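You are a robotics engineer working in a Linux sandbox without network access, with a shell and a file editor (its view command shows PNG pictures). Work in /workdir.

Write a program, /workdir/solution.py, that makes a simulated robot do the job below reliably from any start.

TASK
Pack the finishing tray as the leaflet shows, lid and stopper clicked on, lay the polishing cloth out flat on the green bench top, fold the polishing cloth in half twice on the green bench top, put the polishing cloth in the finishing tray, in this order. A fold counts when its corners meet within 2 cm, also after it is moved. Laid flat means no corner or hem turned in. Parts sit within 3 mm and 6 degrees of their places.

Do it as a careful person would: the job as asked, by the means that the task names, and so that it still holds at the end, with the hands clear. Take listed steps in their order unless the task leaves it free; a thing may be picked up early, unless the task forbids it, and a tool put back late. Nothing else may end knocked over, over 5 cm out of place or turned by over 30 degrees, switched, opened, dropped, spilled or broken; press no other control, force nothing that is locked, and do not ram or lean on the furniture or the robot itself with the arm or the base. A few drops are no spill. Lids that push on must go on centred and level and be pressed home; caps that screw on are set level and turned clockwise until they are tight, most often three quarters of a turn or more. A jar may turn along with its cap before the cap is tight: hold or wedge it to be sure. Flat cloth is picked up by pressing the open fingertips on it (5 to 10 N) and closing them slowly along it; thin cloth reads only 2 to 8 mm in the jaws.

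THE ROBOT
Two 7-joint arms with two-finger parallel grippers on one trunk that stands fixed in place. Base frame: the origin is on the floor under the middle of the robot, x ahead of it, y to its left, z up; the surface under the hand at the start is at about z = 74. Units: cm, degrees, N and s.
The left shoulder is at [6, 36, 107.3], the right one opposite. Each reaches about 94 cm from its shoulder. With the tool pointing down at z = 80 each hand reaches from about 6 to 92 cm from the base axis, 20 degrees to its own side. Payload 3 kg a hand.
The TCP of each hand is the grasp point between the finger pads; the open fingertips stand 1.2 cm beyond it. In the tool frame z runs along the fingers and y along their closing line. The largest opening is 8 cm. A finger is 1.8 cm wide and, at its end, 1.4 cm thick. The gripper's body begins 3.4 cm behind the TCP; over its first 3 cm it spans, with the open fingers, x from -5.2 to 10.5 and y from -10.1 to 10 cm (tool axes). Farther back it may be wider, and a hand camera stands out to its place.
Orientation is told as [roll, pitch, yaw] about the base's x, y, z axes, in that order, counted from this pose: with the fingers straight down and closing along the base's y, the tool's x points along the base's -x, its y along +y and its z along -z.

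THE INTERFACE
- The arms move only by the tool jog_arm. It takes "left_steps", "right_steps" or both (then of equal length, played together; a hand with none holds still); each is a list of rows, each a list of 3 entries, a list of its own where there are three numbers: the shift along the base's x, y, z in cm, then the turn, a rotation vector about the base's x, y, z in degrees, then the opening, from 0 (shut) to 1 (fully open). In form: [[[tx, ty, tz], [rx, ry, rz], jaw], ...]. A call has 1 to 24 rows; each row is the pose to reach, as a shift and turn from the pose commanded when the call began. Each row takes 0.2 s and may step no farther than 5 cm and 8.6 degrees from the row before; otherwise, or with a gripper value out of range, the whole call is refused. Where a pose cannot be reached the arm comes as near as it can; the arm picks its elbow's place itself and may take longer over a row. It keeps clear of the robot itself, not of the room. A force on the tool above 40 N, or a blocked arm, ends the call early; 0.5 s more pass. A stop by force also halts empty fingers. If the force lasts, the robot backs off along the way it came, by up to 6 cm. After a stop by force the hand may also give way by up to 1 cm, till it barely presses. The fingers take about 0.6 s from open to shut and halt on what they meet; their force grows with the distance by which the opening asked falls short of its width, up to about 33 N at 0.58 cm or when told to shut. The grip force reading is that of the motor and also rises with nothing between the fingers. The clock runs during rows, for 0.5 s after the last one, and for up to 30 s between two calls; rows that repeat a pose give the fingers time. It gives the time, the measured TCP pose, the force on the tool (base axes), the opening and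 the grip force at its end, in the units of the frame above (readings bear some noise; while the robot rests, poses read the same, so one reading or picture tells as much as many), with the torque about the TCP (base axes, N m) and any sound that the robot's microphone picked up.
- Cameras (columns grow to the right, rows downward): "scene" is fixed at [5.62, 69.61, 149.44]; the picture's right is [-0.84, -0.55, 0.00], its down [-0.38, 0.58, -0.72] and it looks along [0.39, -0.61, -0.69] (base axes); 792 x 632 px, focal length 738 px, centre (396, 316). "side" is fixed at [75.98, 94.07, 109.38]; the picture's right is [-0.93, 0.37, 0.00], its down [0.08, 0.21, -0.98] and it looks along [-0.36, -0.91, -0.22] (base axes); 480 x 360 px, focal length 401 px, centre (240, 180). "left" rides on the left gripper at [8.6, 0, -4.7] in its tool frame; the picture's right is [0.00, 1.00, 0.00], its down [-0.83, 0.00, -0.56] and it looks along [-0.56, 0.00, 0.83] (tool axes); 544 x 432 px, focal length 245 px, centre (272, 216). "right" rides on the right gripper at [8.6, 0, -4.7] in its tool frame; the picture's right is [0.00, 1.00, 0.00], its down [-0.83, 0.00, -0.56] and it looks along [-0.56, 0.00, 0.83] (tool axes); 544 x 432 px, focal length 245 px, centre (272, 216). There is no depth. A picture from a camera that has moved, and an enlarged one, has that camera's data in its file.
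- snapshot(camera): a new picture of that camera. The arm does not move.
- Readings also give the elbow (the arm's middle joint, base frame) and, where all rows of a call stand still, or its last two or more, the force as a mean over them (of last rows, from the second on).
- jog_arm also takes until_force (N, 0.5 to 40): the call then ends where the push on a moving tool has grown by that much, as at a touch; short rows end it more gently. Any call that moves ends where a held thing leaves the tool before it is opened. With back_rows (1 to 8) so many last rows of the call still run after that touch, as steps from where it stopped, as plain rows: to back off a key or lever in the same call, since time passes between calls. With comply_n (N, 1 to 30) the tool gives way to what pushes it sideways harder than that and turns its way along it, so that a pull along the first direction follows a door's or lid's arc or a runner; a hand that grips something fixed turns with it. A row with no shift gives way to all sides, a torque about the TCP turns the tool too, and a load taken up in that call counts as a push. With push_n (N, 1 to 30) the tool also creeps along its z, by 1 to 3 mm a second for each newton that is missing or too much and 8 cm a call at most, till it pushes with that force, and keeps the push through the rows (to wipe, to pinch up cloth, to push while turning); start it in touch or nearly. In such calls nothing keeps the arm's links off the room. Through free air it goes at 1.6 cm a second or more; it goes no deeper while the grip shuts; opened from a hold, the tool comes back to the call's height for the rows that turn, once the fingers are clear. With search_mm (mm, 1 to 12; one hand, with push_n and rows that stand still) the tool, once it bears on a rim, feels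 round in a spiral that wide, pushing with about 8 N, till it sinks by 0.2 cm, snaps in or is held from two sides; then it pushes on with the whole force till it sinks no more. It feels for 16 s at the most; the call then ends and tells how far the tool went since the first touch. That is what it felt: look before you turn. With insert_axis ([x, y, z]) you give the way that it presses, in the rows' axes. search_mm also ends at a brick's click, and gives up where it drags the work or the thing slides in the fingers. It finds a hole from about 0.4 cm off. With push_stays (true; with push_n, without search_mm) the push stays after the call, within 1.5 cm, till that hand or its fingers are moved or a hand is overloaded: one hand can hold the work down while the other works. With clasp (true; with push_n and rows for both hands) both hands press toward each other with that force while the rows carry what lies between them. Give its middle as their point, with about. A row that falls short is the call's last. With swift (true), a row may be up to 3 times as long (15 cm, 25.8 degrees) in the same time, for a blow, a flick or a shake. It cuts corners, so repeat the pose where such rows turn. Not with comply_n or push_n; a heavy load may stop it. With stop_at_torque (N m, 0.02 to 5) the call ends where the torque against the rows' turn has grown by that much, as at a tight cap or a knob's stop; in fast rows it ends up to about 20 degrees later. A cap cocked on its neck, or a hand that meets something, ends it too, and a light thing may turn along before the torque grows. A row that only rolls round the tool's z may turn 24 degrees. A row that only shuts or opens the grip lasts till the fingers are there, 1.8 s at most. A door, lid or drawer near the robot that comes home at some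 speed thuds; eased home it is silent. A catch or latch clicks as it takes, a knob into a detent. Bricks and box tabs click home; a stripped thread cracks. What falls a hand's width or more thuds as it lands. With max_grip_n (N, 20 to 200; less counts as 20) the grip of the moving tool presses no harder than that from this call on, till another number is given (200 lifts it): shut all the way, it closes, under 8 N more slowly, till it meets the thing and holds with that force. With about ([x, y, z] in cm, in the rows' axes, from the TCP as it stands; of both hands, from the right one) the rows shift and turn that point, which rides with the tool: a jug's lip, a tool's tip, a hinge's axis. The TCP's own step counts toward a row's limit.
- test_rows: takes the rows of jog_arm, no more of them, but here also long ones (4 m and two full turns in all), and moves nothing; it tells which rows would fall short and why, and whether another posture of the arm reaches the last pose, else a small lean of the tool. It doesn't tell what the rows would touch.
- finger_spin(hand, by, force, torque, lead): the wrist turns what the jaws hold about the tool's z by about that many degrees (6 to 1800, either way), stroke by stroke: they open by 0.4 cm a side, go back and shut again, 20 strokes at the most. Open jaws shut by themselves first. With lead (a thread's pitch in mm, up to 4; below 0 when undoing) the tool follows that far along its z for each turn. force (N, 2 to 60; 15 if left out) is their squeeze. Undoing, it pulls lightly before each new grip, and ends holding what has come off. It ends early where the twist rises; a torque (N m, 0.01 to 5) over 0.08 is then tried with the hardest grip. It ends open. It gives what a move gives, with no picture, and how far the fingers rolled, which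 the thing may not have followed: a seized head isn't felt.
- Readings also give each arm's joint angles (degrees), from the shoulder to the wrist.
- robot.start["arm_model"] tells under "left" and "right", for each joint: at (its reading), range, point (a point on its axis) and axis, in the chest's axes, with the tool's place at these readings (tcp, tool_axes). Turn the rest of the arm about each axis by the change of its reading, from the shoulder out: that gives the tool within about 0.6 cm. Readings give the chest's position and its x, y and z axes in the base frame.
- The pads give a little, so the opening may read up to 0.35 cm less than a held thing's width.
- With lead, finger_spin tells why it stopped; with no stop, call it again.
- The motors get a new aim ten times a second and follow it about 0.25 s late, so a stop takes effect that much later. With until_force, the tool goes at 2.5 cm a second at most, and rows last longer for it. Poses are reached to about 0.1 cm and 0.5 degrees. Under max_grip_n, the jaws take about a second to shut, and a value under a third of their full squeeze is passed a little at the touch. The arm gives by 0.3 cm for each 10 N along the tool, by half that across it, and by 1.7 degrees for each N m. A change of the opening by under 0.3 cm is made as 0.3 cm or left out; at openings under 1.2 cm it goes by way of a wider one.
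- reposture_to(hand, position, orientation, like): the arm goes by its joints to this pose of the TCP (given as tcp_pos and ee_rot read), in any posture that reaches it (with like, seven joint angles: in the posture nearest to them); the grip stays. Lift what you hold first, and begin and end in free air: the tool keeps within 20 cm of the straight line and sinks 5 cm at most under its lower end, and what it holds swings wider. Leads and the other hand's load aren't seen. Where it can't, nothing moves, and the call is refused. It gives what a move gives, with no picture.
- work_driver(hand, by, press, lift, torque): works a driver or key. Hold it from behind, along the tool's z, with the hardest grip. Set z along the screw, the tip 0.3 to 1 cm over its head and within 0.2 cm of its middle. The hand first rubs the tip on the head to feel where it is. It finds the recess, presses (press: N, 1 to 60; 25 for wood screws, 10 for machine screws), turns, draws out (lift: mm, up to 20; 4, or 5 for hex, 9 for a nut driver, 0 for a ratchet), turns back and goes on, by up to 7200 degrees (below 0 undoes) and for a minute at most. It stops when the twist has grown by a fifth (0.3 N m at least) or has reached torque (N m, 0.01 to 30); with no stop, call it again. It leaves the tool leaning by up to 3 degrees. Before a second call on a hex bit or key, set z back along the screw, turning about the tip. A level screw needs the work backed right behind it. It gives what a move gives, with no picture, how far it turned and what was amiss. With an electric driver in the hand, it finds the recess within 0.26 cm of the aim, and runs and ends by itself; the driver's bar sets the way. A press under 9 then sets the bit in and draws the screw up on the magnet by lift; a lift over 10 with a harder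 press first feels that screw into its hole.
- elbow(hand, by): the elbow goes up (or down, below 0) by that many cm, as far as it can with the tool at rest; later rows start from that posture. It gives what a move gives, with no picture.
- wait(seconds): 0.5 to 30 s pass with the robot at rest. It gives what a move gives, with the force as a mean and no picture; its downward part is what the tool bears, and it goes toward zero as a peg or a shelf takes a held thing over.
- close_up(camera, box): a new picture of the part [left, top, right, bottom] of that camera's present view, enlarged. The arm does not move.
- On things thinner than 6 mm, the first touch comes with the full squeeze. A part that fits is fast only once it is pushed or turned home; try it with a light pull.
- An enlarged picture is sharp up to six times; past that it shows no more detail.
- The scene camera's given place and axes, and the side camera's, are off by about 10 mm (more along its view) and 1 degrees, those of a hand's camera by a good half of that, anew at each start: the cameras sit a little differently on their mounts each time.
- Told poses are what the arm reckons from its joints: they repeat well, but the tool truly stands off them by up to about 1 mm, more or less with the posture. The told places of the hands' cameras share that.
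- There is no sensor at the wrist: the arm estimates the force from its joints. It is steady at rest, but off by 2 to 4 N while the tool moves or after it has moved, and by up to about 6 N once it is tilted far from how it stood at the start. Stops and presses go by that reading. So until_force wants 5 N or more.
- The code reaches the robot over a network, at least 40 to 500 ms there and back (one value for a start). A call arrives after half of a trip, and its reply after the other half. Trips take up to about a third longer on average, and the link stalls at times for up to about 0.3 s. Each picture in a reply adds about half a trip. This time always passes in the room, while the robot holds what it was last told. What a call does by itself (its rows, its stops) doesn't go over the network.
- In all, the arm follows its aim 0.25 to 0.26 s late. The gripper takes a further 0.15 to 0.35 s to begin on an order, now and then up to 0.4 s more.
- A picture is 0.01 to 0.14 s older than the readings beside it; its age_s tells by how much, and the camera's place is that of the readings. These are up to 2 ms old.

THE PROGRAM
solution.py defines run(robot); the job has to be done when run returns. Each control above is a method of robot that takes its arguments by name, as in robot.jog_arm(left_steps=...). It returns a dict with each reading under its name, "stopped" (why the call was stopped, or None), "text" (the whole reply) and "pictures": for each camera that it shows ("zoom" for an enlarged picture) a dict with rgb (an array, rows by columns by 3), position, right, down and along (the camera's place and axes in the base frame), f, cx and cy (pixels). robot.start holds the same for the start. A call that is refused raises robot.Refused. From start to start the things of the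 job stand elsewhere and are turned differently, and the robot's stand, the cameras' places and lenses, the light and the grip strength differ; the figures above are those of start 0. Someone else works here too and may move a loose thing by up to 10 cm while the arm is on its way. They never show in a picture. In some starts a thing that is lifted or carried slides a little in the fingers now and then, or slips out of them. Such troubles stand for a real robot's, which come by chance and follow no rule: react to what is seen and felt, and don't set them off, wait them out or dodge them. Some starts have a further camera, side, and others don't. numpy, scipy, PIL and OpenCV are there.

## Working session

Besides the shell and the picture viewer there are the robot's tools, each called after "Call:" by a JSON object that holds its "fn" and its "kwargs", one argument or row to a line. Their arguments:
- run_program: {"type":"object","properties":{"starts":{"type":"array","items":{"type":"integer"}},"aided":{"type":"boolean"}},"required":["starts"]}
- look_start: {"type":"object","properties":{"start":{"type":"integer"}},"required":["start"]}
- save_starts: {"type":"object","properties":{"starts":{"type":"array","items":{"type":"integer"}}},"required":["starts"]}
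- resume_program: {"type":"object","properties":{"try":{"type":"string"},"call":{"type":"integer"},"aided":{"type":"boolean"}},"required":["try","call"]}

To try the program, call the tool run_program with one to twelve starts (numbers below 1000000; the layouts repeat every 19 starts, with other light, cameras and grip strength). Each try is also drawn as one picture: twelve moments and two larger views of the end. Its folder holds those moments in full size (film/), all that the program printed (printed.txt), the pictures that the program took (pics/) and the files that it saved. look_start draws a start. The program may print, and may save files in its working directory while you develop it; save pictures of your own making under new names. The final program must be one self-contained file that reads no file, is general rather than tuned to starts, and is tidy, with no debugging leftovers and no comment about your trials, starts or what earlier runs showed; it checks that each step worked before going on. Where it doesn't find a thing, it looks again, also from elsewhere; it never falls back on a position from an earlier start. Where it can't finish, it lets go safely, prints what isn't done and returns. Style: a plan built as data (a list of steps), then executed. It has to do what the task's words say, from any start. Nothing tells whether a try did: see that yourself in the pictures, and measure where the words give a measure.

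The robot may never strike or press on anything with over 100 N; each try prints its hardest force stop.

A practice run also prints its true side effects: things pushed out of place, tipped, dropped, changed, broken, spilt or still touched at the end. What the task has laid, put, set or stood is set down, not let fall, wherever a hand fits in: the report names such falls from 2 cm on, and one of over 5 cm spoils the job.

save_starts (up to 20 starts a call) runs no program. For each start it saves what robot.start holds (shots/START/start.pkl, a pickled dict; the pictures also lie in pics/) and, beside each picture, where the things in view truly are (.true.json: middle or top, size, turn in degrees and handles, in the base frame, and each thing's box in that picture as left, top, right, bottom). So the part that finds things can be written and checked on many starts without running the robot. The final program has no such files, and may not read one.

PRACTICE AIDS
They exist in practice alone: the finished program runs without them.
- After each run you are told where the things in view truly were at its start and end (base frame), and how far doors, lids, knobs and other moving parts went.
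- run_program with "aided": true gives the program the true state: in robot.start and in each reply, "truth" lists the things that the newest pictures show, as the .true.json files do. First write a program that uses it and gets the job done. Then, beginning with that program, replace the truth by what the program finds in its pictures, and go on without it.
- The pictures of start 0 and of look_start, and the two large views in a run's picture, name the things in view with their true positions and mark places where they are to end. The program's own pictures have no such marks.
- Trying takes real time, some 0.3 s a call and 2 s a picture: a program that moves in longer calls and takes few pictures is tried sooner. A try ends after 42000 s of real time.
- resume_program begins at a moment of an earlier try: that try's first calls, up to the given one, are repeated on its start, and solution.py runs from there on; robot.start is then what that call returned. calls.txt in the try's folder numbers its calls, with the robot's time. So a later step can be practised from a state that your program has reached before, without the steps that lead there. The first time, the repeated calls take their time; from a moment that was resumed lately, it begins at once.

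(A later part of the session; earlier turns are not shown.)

View /workdir/v/a.png

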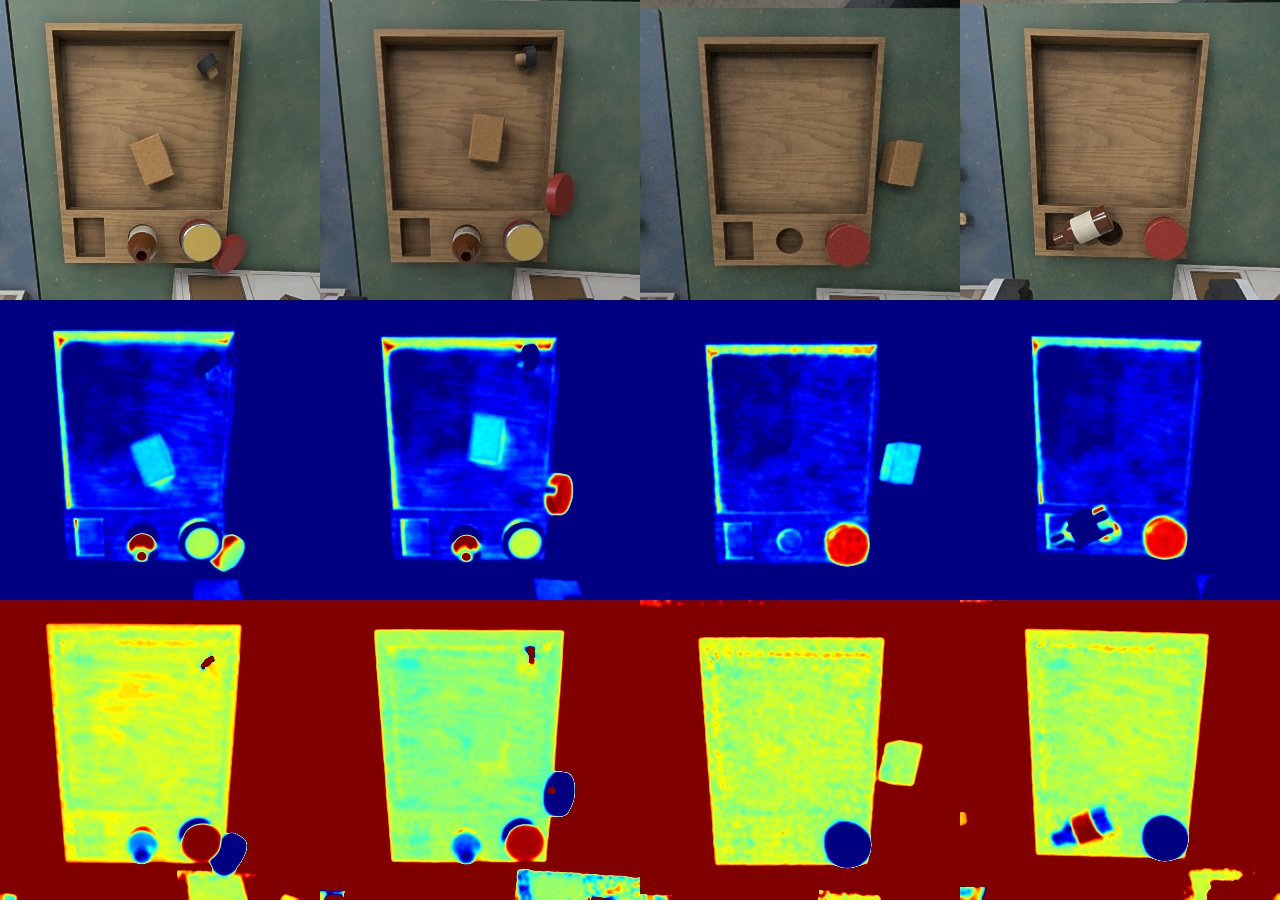

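```bash
cd /workdir && wc -l src/*.py && cat src/a_head.py src/b_rig.py
```

```text
    76 src/a_head.py
   220 src/b_rig.py
   101 src/c_see.py
   322 src/d_parts.py
   249 src/e_bench.py
   420 src/f_pack.py
   211 src/g_sheet.py
   430 src/h_cloth.py
   216 src/i_fold.py
    59 src/j_plan.py
  2304 total
"""Pack the finishing tray, then spread, fold and stow the polishing cloth.

Everything is found in the pictures of the two hand cameras. Lengths are in cm and angles in degrees, in the base frame.
"""

from dataclasses import dataclass
from functools import partial
from itertools import combinations, product
from typing import Callable

import numpy as np
import cv2
from scipy import ndimage, optimize
from scipy.spatial import KDTree
from scipy.spatial.transform import Rotation

HANDS = ("left", "right")
SIDE = {"left": 1.0, "right": -1.0}
OTHER = {"left": "right", "right": "left"}
SHOULDER = {"left": np.array([6.0, 36.0, 107.3]), "right": np.array([6.0, -36.0, 107.3])}
BENCH_Z = 74.0
BENCH_TINT = np.array([0.82, 1.0, 0.87])
TIP = 1.2
FULL_OPEN = 8.0
TOOL_DOWN = np.diag([-1.0, 1.0, -1.0])
CAMERA_IN_TOOL = np.array([8.6, 0.0, -4.7])
CAMERA_AXES = np.array([[0.0, -0.827, -0.562], [1.0, 0.0, 0.0], [0.0, -0.562, 0.827]])
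AHEAD, LEFTWARD, UP = np.eye(3)


class Trouble(Exception):
    """A step could not be carried out."""


def unit(v):
    v = np.asarray(v, float)
    return v / max(np.linalg.norm(v), 1e-9)


def at(xy, z):
    return np.array([xy[0], xy[1], z], float)


def heading(deg):
    return np.array([np.cos(np.radians(deg)), np.sin(np.radians(deg))])


def bearing(v):
    return np.degrees(np.arctan2(v[1], v[0]))


def across(v):
    """The level vector turned a quarter turn to the left."""
    return np.stack([-v[..., 1], v[..., 0]], -1)


def wrap(deg, period=360.0):
    return (deg + period / 2) % period - period / 2


def turn(axis, deg):
    return Rotation.from_rotvec(unit(axis) * np.radians(deg)).as_matrix()


def angle_between(first, second):
    return np.degrees(Rotation.from_matrix(second @ first.T).magnitude())


def tool(yaw=0.0, pitch=0.0, roll=0.0):
    """Tool axes; a positive pitch swings the fingers toward the camera's side."""
    return Rotation.from_euler("xyz", [roll, pitch, yaw], degrees=True).as_matrix() @ TOOL_DOWN


def tip_height(axes):
    """How far the TCP stands above the fingers' lowest edge."""
    return TIP * abs(axes[2, 2]) + 0.9 * abs(axes[2, 0])


# ---------------------------------------------------------------- cameras

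class View:
    """A picture together with the place and axes of the camera that took it."""

    def __init__(self, picture, correction=None, gain=None):
        self.rgb = np.clip(picture["rgb"] * (1.0 if gain is None else gain), 0, 255).astype(np.uint8)
        self.f = float(picture["f"])
        self.centre = np.array([picture["cx"], picture["cy"]], float) - 0.5
        self.told_pos = np.array(picture["position"], float)
        told = np.column_stack([picture["right"], picture["down"], picture["along"]])
        self.told_axes = Rotation.from_matrix(told).as_matrix()
        self.correct(np.zeros(6) if correction is None else correction)

    def correct(self, correction):
        self.pos = self.told_pos + self.told_axes @ correction[:3]
        self.axes = self.told_axes @ Rotation.from_rotvec(np.radians(correction[3:6])).as_matrix()

    def project(self, points):
        local = (np.asarray(points, float) - self.pos) @ self.axes
        return self.centre + self.f * local[..., :2] / np.maximum(local[..., 2:], 1e-3)

    def rays(self, pixels):
        flat = (np.asarray(pixels, float) - self.centre) / self.f
        return np.concatenate([flat, np.ones(flat.shape[:-1] + (1,))], -1) @ self.axes.T

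    def on_plane(self, pixels, z):
        rays = self.rays(pixels)
        return self.pos + rays * ((z - self.pos[2]) / np.minimum(rays[..., 2:], -1e-3))

    def sample(self, image, points, border=0):
        px = np.clip(self.project(points), -1e4, 1e4).astype(np.float32)
        flat = px.reshape(-1, px.shape[-2], 2)
        out = cv2.remap(image, flat[..., 0], flat[..., 1], cv2.INTER_LINEAR,
                        borderMode=cv2.BORDER_CONSTANT, borderValue=border)
        return out.reshape(px.shape[:-1] + image.shape[2:])


class Grid:
    """A level raster over the bench: rows run along the base's x, columns along its y."""

    def __init__(self, low, high, cell):
        self.low, self.cell = np.array(low, float), cell
        self.shape = tuple(np.ceil((np.array(high) - self.low) / cell).astype(int) + 1)

    def points(self, z):
        return self.world(np.moveaxis(np.indices(self.shape), 0, -1), z)

    def world(self, cells, z=None):
        xy = self.low + self.cell * np.asarray(cells, float)
        return xy if z is None else np.concatenate([xy, np.full(xy.shape[:-1] + (1,), z)], -1)

    def cells(self, xy):
        return (np.asarray(xy, float)[..., :2] - self.low) / self.cell


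# ---------------------------------------------------------------- arms

NEAREST, FARTHEST = 22.3, 69.0
LONGEST_ROW = 4.9


def stretch(hand, position, axes):
    """How far the wrist would stand from the shoulder."""
    arm = position - 20.7 * axes[:, 2] - SHOULDER[hand]
    along = arm @ axes[:, 2]
    return np.hypot(np.linalg.norm(arm - along * axes[:, 2]) - 8.8, along)


def yaw_of(hand, axes):
    """The tool's yaw, counted the way round that this hand's last joint can take."""
    return wrap(bearing(axes[:, 1]) - 90 + 50 * SIDE[hand]) - 50 * SIDE[hand]


def twist(hand, position, axes):
    """The last joint's turn from the arm's plane; positive toward its nearer stop."""
    return SIDE[hand] * (yaw_of(hand, axes) - bearing(position - SHOULDER[hand]))


def between(hand, first, last, share):
    """Tool axes on the way from first to last, turning the way round that the last joint can take."""
    yaws = yaw_of(hand, first), yaw_of(hand, last)
    leans = turn(UP, -yaws[0]) @ first, turn(UP, -yaws[1]) @ last
    change = Rotation.from_matrix(leans[1] @ leans[0].T).as_rotvec()
    return turn(UP, yaws[0] + share * (yaws[1] - yaws[0])) @ Rotation.from_rotvec(share * change).as_matrix() @ leans[0]


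def reachable(hand, position, axes):
    """Whether the hand can take this pose and rise straight up from it."""
    nearest = min(stretch(hand, position + UP * rise, axes) for rise in (0, 6, 12, 18))
    return (nearest > NEAREST + 0.5 and stretch(hand, position, axes) < FARTHEST
            and -185 < twist(hand, position, axes) < 108)


def keep_off(hand, position, axes):
    """The position, moved away from the shoulder if the elbow could not fold that far."""
    while stretch(hand, position, axes) < NEAREST:
        position = position + 0.2 * unit(at(position - 20.7 * axes[:, 2] - SHOULDER[hand], 0))
    return position


class Rig:
    """The two arms and their cameras, driven by poses in the base frame."""

    def __init__(self, robot):
        self.robot = robot
        self.state = dict(robot.start)
        self.jaw = {h: min(1.0, self.width(h) / FULL_OPEN) for h in HANDS}
        pictures = robot.start["pictures"] or {h: robot.snapshot(camera=h)["pictures"][h] for h in HANDS}
        self.lens = {h: (pictures[h]["f"], np.array([pictures[h]["cx"], pictures[h]["cy"]])) for h in HANDS}
        self.correction = {}
        self.gain = {}
        self.heard = ""

    def call(self, name, **arguments):
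        reply = getattr(self.robot, name)(**arguments)
        if "left_tcp_pos" in reply:
            self.state = reply
        self.heard += str(reply.get("heard") or "")
        return reply

    def pos(self, hand):
        return np.array(self.state[hand + "_tcp_pos"], float)

    def axes(self, hand):
        roll, pitch, yaw = self.state[hand + "_ee_rot"]
        return tool(yaw, pitch, roll)

    def width(self, hand):
        return self.state[hand + "_grip_width"]

    def force(self, hand):
        return np.array(self.state[hand + "_wrist_force"], float)

    def rows(self, paths, step, swing):
        """Rows for {hand: [(position, axes, opening), ...]}; None keeps a part of the pose."""
        now = {h: (self.pos(h), self.axes(h), self.jaw[h]) for h in paths}
        origin = dict(now)
        rows = {h: [] for h in paths}
        for leg in zip(*paths.values()):
            goal = {h: tuple(old if new is None else new for old, new in zip(now[h], pose))
                    for h, pose in zip(paths, leg)}
            spin = {h: Rotation.from_matrix(goal[h][1] @ now[h][1].T).as_rotvec() for h in paths}
            count = max(max(np.linalg.norm(goal[h][0] - now[h][0]) / step,
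                            np.degrees(np.linalg.norm(spin[h])) / swing) for h in paths)
            count = max(1, int(np.ceil(count - 1e-6)))
            for h in paths:
                for share in np.arange(1, count + 1) / count:
                    axes = Rotation.from_rotvec(share * spin[h]).as_matrix() @ now[h][1]
                    before = (rows[h] or [origin[h]])[-1][0]
                    shift = keep_off(h, now[h][0] + share * (goal[h][0] - now[h][0]), axes) - before
                    rows[h].append((before + unit(shift) * min(np.linalg.norm(shift), LONGEST_ROW), axes,
                                    now[h][2] + share * (goal[h][2] - now[h][2])))
            now = goal
        return origin, rows

    def follow(self, paths, step=4.0, swing=8.0, **options):
        """Move the hands together through their waypoints; ends early where a call is stopped."""
        origin, rows = self.rows(paths, step, swing)
        total = len(next(iter(rows.values())))
        size = int(np.ceil(total / np.ceil(total / 24)))
        for first in range(0, total, size):
            steps = {}
            for h in paths:
                chunk = rows[h][first:first + size]
                steps[h + "_steps"] = [
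                    [(p - origin[h][0]).tolist(),
                     Rotation.from_matrix(axes @ origin[h][1].T).as_rotvec(degrees=True).tolist(),
                     float(np.clip(jaw, 0, 1))] for p, axes, jaw in chunk]
                origin[h] = chunk[-1]
                self.jaw[h] = chunk[-1][2]
            reply = self.call("jog_arm", **steps, **options)
            if reply["stopped"]:
                break
        return reply

    def move(self, hand, position=None, axes=None, jaw=None, **options):
        return self.follow({hand: [(position, axes, jaw)]}, **options)

    def repose(self, hand, position, axes):
        """Go by the joints to a pose in free air, with the elbow up; whether the arm could."""
        orientation = Rotation.from_matrix(axes @ TOOL_DOWN).as_euler("xyz", degrees=True)
        usual = [-SIDE[hand] * bearing(position - SHOULDER[hand]), 0, 0, 120, 0, 60, twist(hand, position, axes)]
        try:
            self.call("reposture_to", hand=hand, position=position.tolist(), orientation=orientation.tolist(),
                      like=[float(angle) for angle in usual])
        except self.robot.Refused:
            return False
        return True

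    def unwind(self):
        """With the hands high up, turn back a shoulder that has rolled over."""
        for h in HANDS:
            log("joints", h, self.state[h + "_joint angles"])
            if abs(self.state[h + "_joint angles"][2]) > 45:
                self.repose(h, self.pos(h), self.axes(h))
                log("UNWOUND", h, self.state[h + "_joint angles"])

    def raise_elbows(self):
        """Bring back an elbow that has swung in toward the other arm."""
        for h in HANDS:
            wrist = self.pos(h) - 20.7 * self.axes(h)[:, 2] - SHOULDER[h]
            if SIDE[h] * (self.state[h + "_elbow"] - SHOULDER[h])[:2] @ across(unit(wrist[:2])) < -6:
                self.call("elbow", hand=h, by=20)

    def look(self, camera):
        picture = self.call("snapshot", camera=camera)["pictures"][camera]
        return View(picture, self.correction.get(camera), self.gain.get(camera))

    def close_look(self, hand, point, radius):
        """An enlarged picture, from the hand's camera, of what lies round this point."""
        local = ((point - self.pos(hand)) @ self.axes(hand) - CAMERA_IN_TOOL) @ CAMERA_AXES
        focal, centre = self.lens[hand]
        half = min(focal * radius / local[2] / centre[1], 1.0) * centre
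        middle = np.clip(centre + focal * local[:2] / local[2], half, 2 * centre - half)
        box = [int(round(edge)) for edge in (*(middle - half), *(middle + half))]
        picture = self.call("close_up", camera=hand, box=box)["pictures"]["zoom"]
        return View(picture, self.correction.get(hand), self.gain.get(hand))
```

```bash
cd /workdir && cat src/c_see.py src/d_parts.py
```

```text
# ---------------------------------------------------------------- colours and calibration

def hsv(rgb, blur=0.8):
    """Hue in degrees, saturation and value from 0 to 1."""
    smooth = cv2.GaussianBlur(rgb.astype(np.float32) / 255, (0, 0), blur)
    return np.moveaxis(cv2.cvtColor(smooth, cv2.COLOR_RGB2HSV), -1, 0)


def is_bench(rgb):
    hue, sat, val = hsv(rgb, 2.0)
    return (hue > 75) & (hue < 190) & (sat > 0.1) & (val > 0.08)


def white_balance(views):
    """Channel gains that give the bench top its own green."""
    seen = np.median(np.concatenate([v.rgb[is_bench(v.rgb)] for v in views]), 0)
    return BENCH_TINT * seen[1] / seen


def colours(view):
    """Masks of the colours that the things of the job have."""
    hue, sat, val = hsv(view.rgb)
    green = (hue > 85) & (hue < 185) & (sat > 0.11) & (val > 0.05)
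    level = np.median(val[green]) if green.any() else 0.3
    hue = wrap(hue)
    return {
        "green": green,
        "yellow": (hue > 39) & (hue < 66) & (sat > 0.4),
        "red": (hue > -20) & (hue < 11) & (sat > 0.42),
        "brown": (hue > 8) & (hue < 27) & (sat > 0.45) & (val < 1.5 * level),
        "tan": (hue > 22) & (hue < 41) & (sat > 0.33) & (sat < 0.72),
        "black": ~green & (sat < 0.33) & (val < 0.85 * level),
        "white": ~green & (sat < 0.22) & (val > 0.95 * level),
    }


def bench_texture(view, grid):
    """The bench's speckle as seen from straight above, and where it is in view."""
    points = grid.points(BENCH_Z)
    seen = cv2.erode(is_bench(view.rgb).astype(np.uint8), np.ones((5, 5), np.uint8))
    seen = view.sample(seen, points) > 0
    grey = np.log(view.sample(view.rgb[..., :2].astype(np.float32).mean(-1), points) + 8)
    weight = seen.astype(np.float32)
    coarse = cv2.GaussianBlur(grey * weight, (0, 0), 8) / (cv2.GaussianBlur(weight, (0, 0), 8) + 1e-4)
    return cv2.GaussianBlur((grey - coarse) * weight, (0, 0), 1.2), seen


def peak(score):
    """The best place in a score image, to a fraction of a cell."""
    r, c = np.unravel_index(np.argmax(score), score.shape)
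    if not (0 < r < score.shape[0] - 1 and 0 < c < score.shape[1] - 1):
        return None
    lines = (score[r - 1:r + 2, c], score[r, c - 1:c + 2])
    return np.array([r, c]) + [0.5 * (a - z) / min(a - 2 * m + z, -1e-9) for a, m, z in lines]


def speckle_matches(views, grid, reach, half=24):
    """Pixel pairs (view, pixel, view, pixel) that show the same spot of the bench."""
    maps = [bench_texture(v, grid) for v in views]
    whole = [cv2.erode(seen.astype(np.uint8), np.ones((2 * half + 1,) * 2, np.uint8)) > 0 for _, seen in maps]
    wide = half + int(reach / grid.cell)
    matches = []
    for i in range(len(views)):
        for j in range(i):
            for r in range(wide, grid.shape[0] - wide, 28):
                for c in range(wide, grid.shape[1] - wide, 28):
                    if not (whole[i][r, c] and whole[j][r, c]):
                        continue
                    score = cv2.matchTemplate(maps[j][0][r - wide:r + wide + 1, c - wide:c + wide + 1],
                                              maps[i][0][r - half:r + half + 1, c - half:c + half + 1],
                                              cv2.TM_CCOEFF_NORMED)
                    best = peak(score) if score.max() > 0.45 else None
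                    if best is not None:
                        spots = grid.world([[r, c], np.array([r, c]) + best - (wide - half)], BENCH_Z)
                        matches.append((i, views[i].project(spots[0]), j, views[j].project(spots[1])))
    return matches


def fit_mount(views, centre):
    """The camera's offset on its mount that makes the views agree, the misfit and the match count."""
    grid = Grid(np.array(centre[:2]) - 20, np.array(centre[:2]) + 20, 0.1)
    correction = np.zeros(6)
    for reach, tolerance in ((3.5, 0.3), (1.0, 0.06), (0.5, 0.04)):
        matches = speckle_matches(views, grid, reach)
        if len(matches) < 20:
            return correction, np.inf, len(matches)
        first, a, second, b = (np.array(column) for column in zip(*matches))

        def misfit(trial):
            gaps = np.zeros((len(matches), 2))
            for k, view in enumerate(views):
                view.correct(trial)
                gaps[first == k] += view.on_plane(a[first == k], BENCH_Z)[:, :2]
                gaps[second == k] -= view.on_plane(b[second == k], BENCH_Z)[:, :2]
            return np.concatenate([gaps.ravel(), 0.05 * trial])

        correction = optimize.least_squares(misfit, correction, loss="cauchy", f_scale=tolerance).x
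        error = np.median(np.abs(misfit(correction)))
    return correction, error, len(matches)


# ---------------------------------------------------------------- the kit's parts

def ring(radius, z, centre=(0.0, 0.0)):
    angles = np.linspace(0, 2 * np.pi, 48, endpoint=False)
    return np.column_stack([centre[0] + radius * np.cos(angles), centre[1] + radius * np.sin(angles),
                            np.full(48, float(z))])


def frame(length, width, z, centre=(0.0, 0.0)):
    return np.array([[centre[0] + a * length / 2, centre[1] + b * width / 2, z]
                     for a, b in ((1, 1), (-1, 1), (-1, -1), (1, -1))], float)


def solid(*loops):
    return np.concatenate(loops)


def drum(radius, low, high):
    return solid(ring(radius, low), ring(radius, high))


@dataclass(frozen=True, eq=False)
class Part:
    """Heights count from the part's foot.

    grip and head are (width, height) of the places to hold it by when it stands and when it has fallen.
    Each outline is a point set whose hull shows as an edge; each paint is one whose hull has these colours
    (none for bare metal).
    A patch (colours, height, inner radius, outer radius, weight) is a ring that tells the part from afar.
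    """
    name: str
    height: float
    radius: float
    grip: tuple
    outlines: tuple
    paints: tuple
    patches: tuple
    round: bool = True
    head: tuple = None
    tilts: tuple = (0,)

    @property
    def hull(self):
        return solid(*self.outlines, *(points for _, points in self.paints))


TIN = Part("wax tin", 4.0, 2.6, (5.2, 3.2), (ring(2.42, 4.0), drum(2.6, 0, 4.0)),
           ((("yellow",), ring(2.42, 4.0)), (("red",), drum(2.6, 0.9, 2.9)),
            ((), drum(2.6, 0, 0.9)), ((), drum(2.6, 2.9, 4.0))),
           (((("yellow",), 4.0, 0.0, 2.1, 1.0), (("yellow",), 4.0, 2.9, 3.6, -1.0)),
            ((("red",), 3.6, 0.0, 0.9, 1.3), (("red",), 3.6, 1.9, 2.8, -1.2))),
           head=(5.2, 2.0), tilts=(0, 90))
LID = Part("wax tin lid", 1.3, 2.9, (5.8, 1.45), (drum(2.9, 0, 1.2),),
           ((("red",), drum(2.9, 0, 1.2)),),
           (((("red",), 1.0, 0.0, 2.6, 1.0), (("red",), 1.0, 3.9, 4.6, -1.0)),))
BOTTLE = Part("teak oil bottle", 8.2, 1.85, (3.7, 5.15), (ring(0.65, 8.2), ring(1.0, 8.2), drum(1.85, 0, 5.4)),
              ((("brown", "white"), solid(drum(1.85, 0, 5.4), ring(1.0, 6.8))), (("brown", "black"), drum(1.0, 6.8, 8.2))),
              (((("brown",), 6.0, 0.0, 1.2, 0.6), (("brown", "white"), 1.0, 0.0, 1.5, 0.2),
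                (("brown", "black"), 7.9, 0.0, 0.8, 0.2), (("brown",), 6.0, 3.4, 4.2, -1.0)),
               ((("brown", "white"), 1.9, 0.0, 1.7, 0.45), (("brown",), 1.9, 0.0, 4.0, 1.0),
                (("brown", "white"), 1.9, 5.2, 6.0, -1.5))),
              head=(2.0, 7.7), tilts=(0, 90))
STOPPER = Part("bottle stopper", 2.4, 1.2, (2.4, 2.3), (drum(1.2, 1.2, 2.3),),
               ((("black",), drum(1.2, 1.2, 2.35)), (("tan",), drum(0.63, 0, 1.2))),
               (((("black",), 2.0, 0.0, 1.0, 1.0), (("black",), 2.0, 2.0, 2.8, -1.5)),
                ((("black", "tan"), 1.2, 0.0, 1.0, 0.25), (("black",), 1.2, 0.0, 1.3, 1.0),
                 (("black",), 1.2, 2.1, 2.7, -1.5)),
                ((("tan",), 2.0, 0.0, 0.4, 0.5), (("black",), 1.2, 0.6, 1.2, 1.0), (("black", "tan"), 1.2, 2.3, 2.9, -1.5))),
               head=(2.4, 1.8), tilts=(0, 65, 90, 180))
BLOCK_DEPTH = 4.0
BLOCK_BODY = solid(frame(BLOCK_DEPTH, 5.6, 0), frame(BLOCK_DEPTH, 5.6, 3.6))
BLOCK = Part("cork rubbing block", 3.6, 3.4, (5.6, 3.2), (BLOCK_BODY,), ((("tan",), BLOCK_BODY),),
             (((("tan",), 3.4, 0.0, 1.9, 0.5), (("tan",), 0.2, 0.0, 1.9, 0.5), (("tan",), 1.8, 4.8, 5.6, -1.0)),),
             round=False)
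PARTS = (TIN, LID, BOTTLE, STOPPER, BLOCK)

TRAY_SIZE = (30.0, 23.0)
TRAY_HEIGHT = 2.8
BAY_SIDE = 21.4
BAY_FLOOR = 0.6
POCKET_FLOOR = 1.2
CLOTH_BAY = (-3.5, 0.0)
POCKETS = {TIN: (11.1, 7.6), BOTTLE: (11.1, -0.2), BLOCK: (11.1, -7.6)}
CAP_SEATS = {LID: (TIN, 3.15), STOPPER: (BOTTLE, 7.0)}
TRAY_OUTLINES = (frame(*TRAY_SIZE, TRAY_HEIGHT), frame(BAY_SIDE, BAY_SIDE, TRAY_HEIGHT, CLOTH_BAY),
                 ring(2.72, TRAY_HEIGHT, POCKETS[TIN]), ring(1.97, TRAY_HEIGHT, POCKETS[BOTTLE]),
                 frame(5.8, 4.2, TRAY_HEIGHT, POCKETS[BLOCK]))


@dataclass
class Place:
    """Where a thing is: the middle of its foot, its turn, and its tilt toward the way it is turned."""
    foot: np.ndarray
    yaw: float = 0.0
    tilt: float = 0.0
    score: float = 0.0

    @property
    def axes(self):
        return turn(UP, self.yaw) @ turn(LEFTWARD, self.tilt)

    def point(self, xy=(0.0, 0.0), z=0.0):
        return self.foot + self.axes @ at(xy, z)


def resting(part, ground, yaw=0.0, tilt=0.0):
    """The place of the part when it rests with its middle over this point."""
    place = Place(np.zeros(3), yaw, tilt)
    lowest = (part.hull @ place.axes[2]).min()
    return Place(ground - at(place.point(z=part.height / 2), lowest), yaw, tilt)


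class Edges:
    """Scores how well outlines fall on the edges of a picture."""

    def __init__(self, view, blur):
        self.view = view
        smooth = np.log(cv2.GaussianBlur(view.rgb.astype(np.float32), (0, 0), blur) + 20)
        self.slopes = [cv2.Sobel(smooth, cv2.CV_32F, *order, scale=blur / 8) for order in ((1, 0), (0, 1))]

    def trace(self, outlines, foot, axes, spacing=0.25):
        """Points along the outlines, and the picture's normals at them."""
        points, normals = [], []
        for outline in outlines:
            world = foot + outline @ axes.T
            hull = world[cv2.convexHull(self.view.project(world).astype(np.float32), returnPoints=False).ravel()]
            hull = np.vstack([hull, hull[:1]])
            run = np.r_[0, np.cumsum(np.linalg.norm(np.diff(hull, axis=0), axis=1))]
            stops = np.arange(spacing / 2, run[-1], spacing)
            along = np.column_stack([np.interp(stops, run, hull[:, k]) for k in range(3)])
            pixels = self.view.project(along)
            tangent = np.roll(pixels, -1, 0) - np.roll(pixels, 1, 0)
            points.append(along)
            normals.append(tangent[:, ::-1] * [1, -1] / (np.linalg.norm(tangent, axis=1, keepdims=True) + 1e-9))
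        return np.concatenate(points), np.concatenate(normals)

    def score(self, points, normals):
        gx, gy = (self.view.sample(slope, points) for slope in self.slopes)
        across = gx * normals[:, :1] + gy * normals[:, 1:]
        return np.sqrt(np.linalg.norm(across, axis=-1)).mean(-1)


def refine(view, outlines, guess, reach, spin=0.0):
    """The place near the guess, shifted and spun on the level, at which the outlines fall on edges."""
    middle = solid(*outlines).mean(0)
    outlines = [outline - middle for outline in outlines]
    pivot = guess.foot + guess.axes @ middle
    per_cm = view.f / max((pivot - view.pos) @ view.axes[:, 2], 1.0)
    size = np.linalg.norm(solid(*outlines), axis=1).max()
    cell, turned = reach / 7, 0.0
    while True:
        edges = Edges(view, max(0.9, 0.6 * cell * per_cm))
        steps = np.stack(np.meshgrid(*[np.arange(-7, 8) * cell] * 2, 0.0), -1).reshape(-1, 3)
        notch = np.degrees(1.5 * cell / size)
        best = (-1.0,)
        for angle in np.arange(-np.ceil(spin / notch), np.ceil(spin / notch) + 1) * notch:
            points, normals = edges.trace(outlines, pivot, turn(UP, turned + angle) @ guess.axes)
            scores = edges.score(points + steps[:, None], normals)
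            best = max(best, (scores.max(), angle, int(scores.argmax())))
        pivot, turned = pivot + steps[best[2]], turned + best[1]
        if cell < 0.02:
            return Place(pivot - turn(UP, turned) @ guess.axes @ middle, guess.yaw + turned, guess.tilt, best[0])
        cell, spin = cell / 3.5, min(spin, 1.5 * notch)


def overlap(view, seen, scale, part, place):
    """For each pixel, how well the part's colours match the seen ones with the part's middle shifted there."""
    middle = view.project(place.point(z=part.height / 2))
    hulls = [(view.project(place.foot + points @ place.axes.T) - middle) * scale for _, points in part.paints]
    half = int(np.abs(solid(*hulls)).max()) + 7
    eye = (view.pos - place.foot) @ place.axes[:, 2]
    labels = np.zeros((2 * half + 1,) * 2, np.uint8)
    for k in np.argsort([-abs(points[:, 2].mean() - eye) for _, points in part.paints]):
        corners = cv2.convexHull(np.round(16 * (hulls[k] + half)).astype(np.int32))
        cv2.fillConvexPoly(labels, corners, int(k) + 1 if part.paints[k][0] else 0, shift=4)
    near = ndimage.binary_dilation(labels, iterations=6)
    common = stray = 0.0
    for k, layer in enumerate(seen):
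        elsewhere = near & ((labels == 0) | (part is STOPPER) & (labels != k + 1))
        common = common + cv2.filter2D(layer, -1, (labels == k + 1).astype(np.float32), borderType=cv2.BORDER_CONSTANT)
        stray = stray + cv2.filter2D(layer, -1, elsewhere.astype(np.float32), borderType=cv2.BORDER_CONSTANT)
    return common / (np.count_nonzero(labels) + stray + 1e-6)


def silhouette(view, points, place):
    """The mask of the picture that the hull of these points of a part covers."""
    inside = np.zeros(view.rgb.shape[:2], np.uint8)
    cv2.fillConvexPoly(inside, cv2.convexHull(view.project(place.foot + points @ place.axes.T).astype(np.int32)), 1)
    return inside > 0


def painted_share(view, part, place):
    """How much of the part's first paint shows its colours in the picture."""
    (names, points), masks = part.paints[0], colours(view)
    return np.any([masks[name] for name in names], 0)[silhouette(view, points, place)].mean()


def edge_grain(view):
    """The direction of the edge at each pixel as a complex number, whatever its sign and contrast."""
    gx, gy = Edges(view, 1.3).slopes
    grain = ((gx + 1j * gy) ** 2).sum(-1)
    return grain / (np.abs(grain) + 1e-3)


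def recognise(view, part, ground, reach=3.0):
    """The part's exact place and attitude near this point of the ground, or None."""
    scale = min(1.0, 9 * np.linalg.norm(view.pos - ground) / view.f)
    masks = colours(view)
    seen = [cv2.resize(np.any([masks[n] for n in names], 0).astype(np.float32), None, fx=scale, fy=scale,
                       interpolation=cv2.INTER_AREA) for names, _ in part.paints if names]
    pixels = (np.moveaxis(np.indices(seen[0].shape)[::-1], 0, -1) + 0.5) / scale - 0.5
    attitudes = [(yaw, tilt) for tilt in part.tilts
                 for yaw in (range(0, 360, 15) if tilt % 180 else [0] if part.round else range(0, 180, 10))]
    best = Place(ground)
    for span in (reach, 1.0):
        found = []
        for yaw, tilt in attitudes:
            place = resting(part, ground, yaw, tilt)
            spots = view.on_plane(pixels, place.point(z=part.height / 2)[2])[..., :2]
            score = overlap(view, seen, scale, part, place) * (np.linalg.norm(spots - ground[:2], axis=-1) < span)
            found.append((score.max(), yaw, tilt, spots.reshape(-1, 2)[score.argmax()]))
        score, yaw, tilt, xy = max(found, key=lambda match: match[0])
        ground = at(xy, ground[2])
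        best = resting(part, ground, yaw, tilt)
    if score < 0.4:
        return None
    outlines = part.outlines + ((part.paints[1][1],) if best.tilt else ())
    best = refine(view, outlines, best, 0.6, 0.0 if part.round and best.tilt % 180 == 0 else 15.0)
    return best if best.score > 0.15 else None


def clear_of_fingers(view):
    """The part of a hand camera's picture that the fingers cannot cover."""
    rows = (np.arange(view.rgb.shape[0]) - view.centre[1]) / view.f
    return np.repeat((rows < 0.27)[:, None], view.rgb.shape[1], 1)


def likeness(patches, views, grid, ground):
    """For each cell, how much the views look as if a part with these patches were there (about 0 to 1)."""
    total, count = np.zeros(grid.shape), np.zeros(grid.shape)
    for view in views:
        masks, score = colours(view), np.zeros(grid.shape)
        seen = np.ones(grid.shape, bool)
        for names, z, inner, outer, weight in patches:
            span = np.arange(-np.ceil(outer / grid.cell), np.ceil(outer / grid.cell) + 1) * grid.cell
            radius = np.hypot(*np.meshgrid(span, span))
            kernel = ((radius >= inner) & (radius <= outer)).astype(np.float32)
            points = ground + UP * z
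            layer = view.sample(np.any([masks[n] for n in names], 0).astype(np.float32), points)
            score += weight * cv2.filter2D(layer, -1, kernel / kernel.sum())
            if weight > 0:
                visible = view.sample(clear_of_fingers(view).astype(np.float32), points)
                seen &= cv2.filter2D(visible, -1, kernel / kernel.sum()) > 0.95
        total += score * seen
        count += seen
    return total / np.maximum(count, 1)


def spot(part, views, grid, ground, allowed):
    """The part's rough place among the allowed points of the ground, or None."""
    best = Place(None, score=0.5)
    for patches in part.patches:
        score = ndimage.gaussian_filter(likeness(patches, views, grid, ground), 0.25 / grid.cell) * allowed
        cell = np.unravel_index(np.argmax(score), score.shape)
        if best.score < min(score[cell] - 0.1 * (best.foot is not None), 0.65):
            best = Place(ground[cell], score=score[cell])
    return None if best.foot is None else best


def largest(mask):
    labels, count = ndimage.label(mask)
    return labels == 1 + np.argmax(np.bincount(labels.ravel())[1:]) if count else mask


def vote(views, grid, name, z):
    """The share of the views that see this colour at each cell."""
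    points = grid.points(z)
    seen = [view.sample(clear_of_fingers(view).astype(np.float32), points) for view in views]
    hits = [view.sample(colours(view)[name].astype(np.float32), points) for view in views]
    return sum(h * s for h, s in zip(hits, seen)) / np.maximum(sum(seen), 0.5)


def find_tray(views, grid):
    wood = vote(views, grid, "tan", BENCH_Z + TRAY_HEIGHT) > 0.4
    disc = np.ones((int(6 / grid.cell),) * 2, bool)
    wood = ndimage.binary_fill_holes(ndimage.binary_closing(wood, np.ones((3, 3))))
    labels, count = ndimage.label(ndimage.binary_opening(wood, disc))
    best = None
    for label in range(1, count + 1):
        centre, size, angle = cv2.minAreaRect(grid.world(np.argwhere(labels == label)).astype(np.float32))
        if np.abs(np.sort(size)[::-1] - TRAY_SIZE).max() > 4.5:
            continue
        yaw = wrap(angle + (90 if size[1] > size[0] else 0), 180)
        for view in views:
            for flip in (0, 180):
                place = refine(view, TRAY_OUTLINES, Place(at(centre, BENCH_Z), yaw + flip), 2.0, 3.0)
                best = place if best is None or place.score > best.score else best
    return best


def find_bench(views, grid):
    """The lowest and highest x and y of the green top."""
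    green = ndimage.binary_opening(vote(views, grid, "green", BENCH_Z) > 0.3, np.ones((5, 5)))
    cells = grid.world(np.argwhere(largest(green)))
    return np.percentile(cells, 0.1, 0), np.percentile(cells, 99.9, 0)


def find_leaflet(views, grid, bench):
    """The two ends of the line on which the leaflet's face stands on the bench."""
    xy = grid.points(BENCH_Z)[..., :2]
    on_bench = np.all((xy > bench[0] + 3) & (xy < bench[1] - 2), -1)
    paper = largest(ndimage.binary_opening((vote(views, grid, "white", BENCH_Z) > 0.5) & on_bench))
    columns = np.flatnonzero(paper.any(0))
    if len(columns) * grid.cell < 20:
        return None
    front = grid.world(np.column_stack([paper.argmax(0)[columns], columns]))
    line = optimize.least_squares(lambda p: np.polyval(p, front[:, 1]) - front[:, 0],
                                  [0.0, np.median(front[:, 0])], loss="cauchy", f_scale=0.3).x
    ys = front[np.abs(np.polyval(line, front[:, 1]) - front[:, 0]) < 1.0, 1]
    return np.array([[np.polyval(line, y), y] for y in (ys.min(), ys.max())])
```

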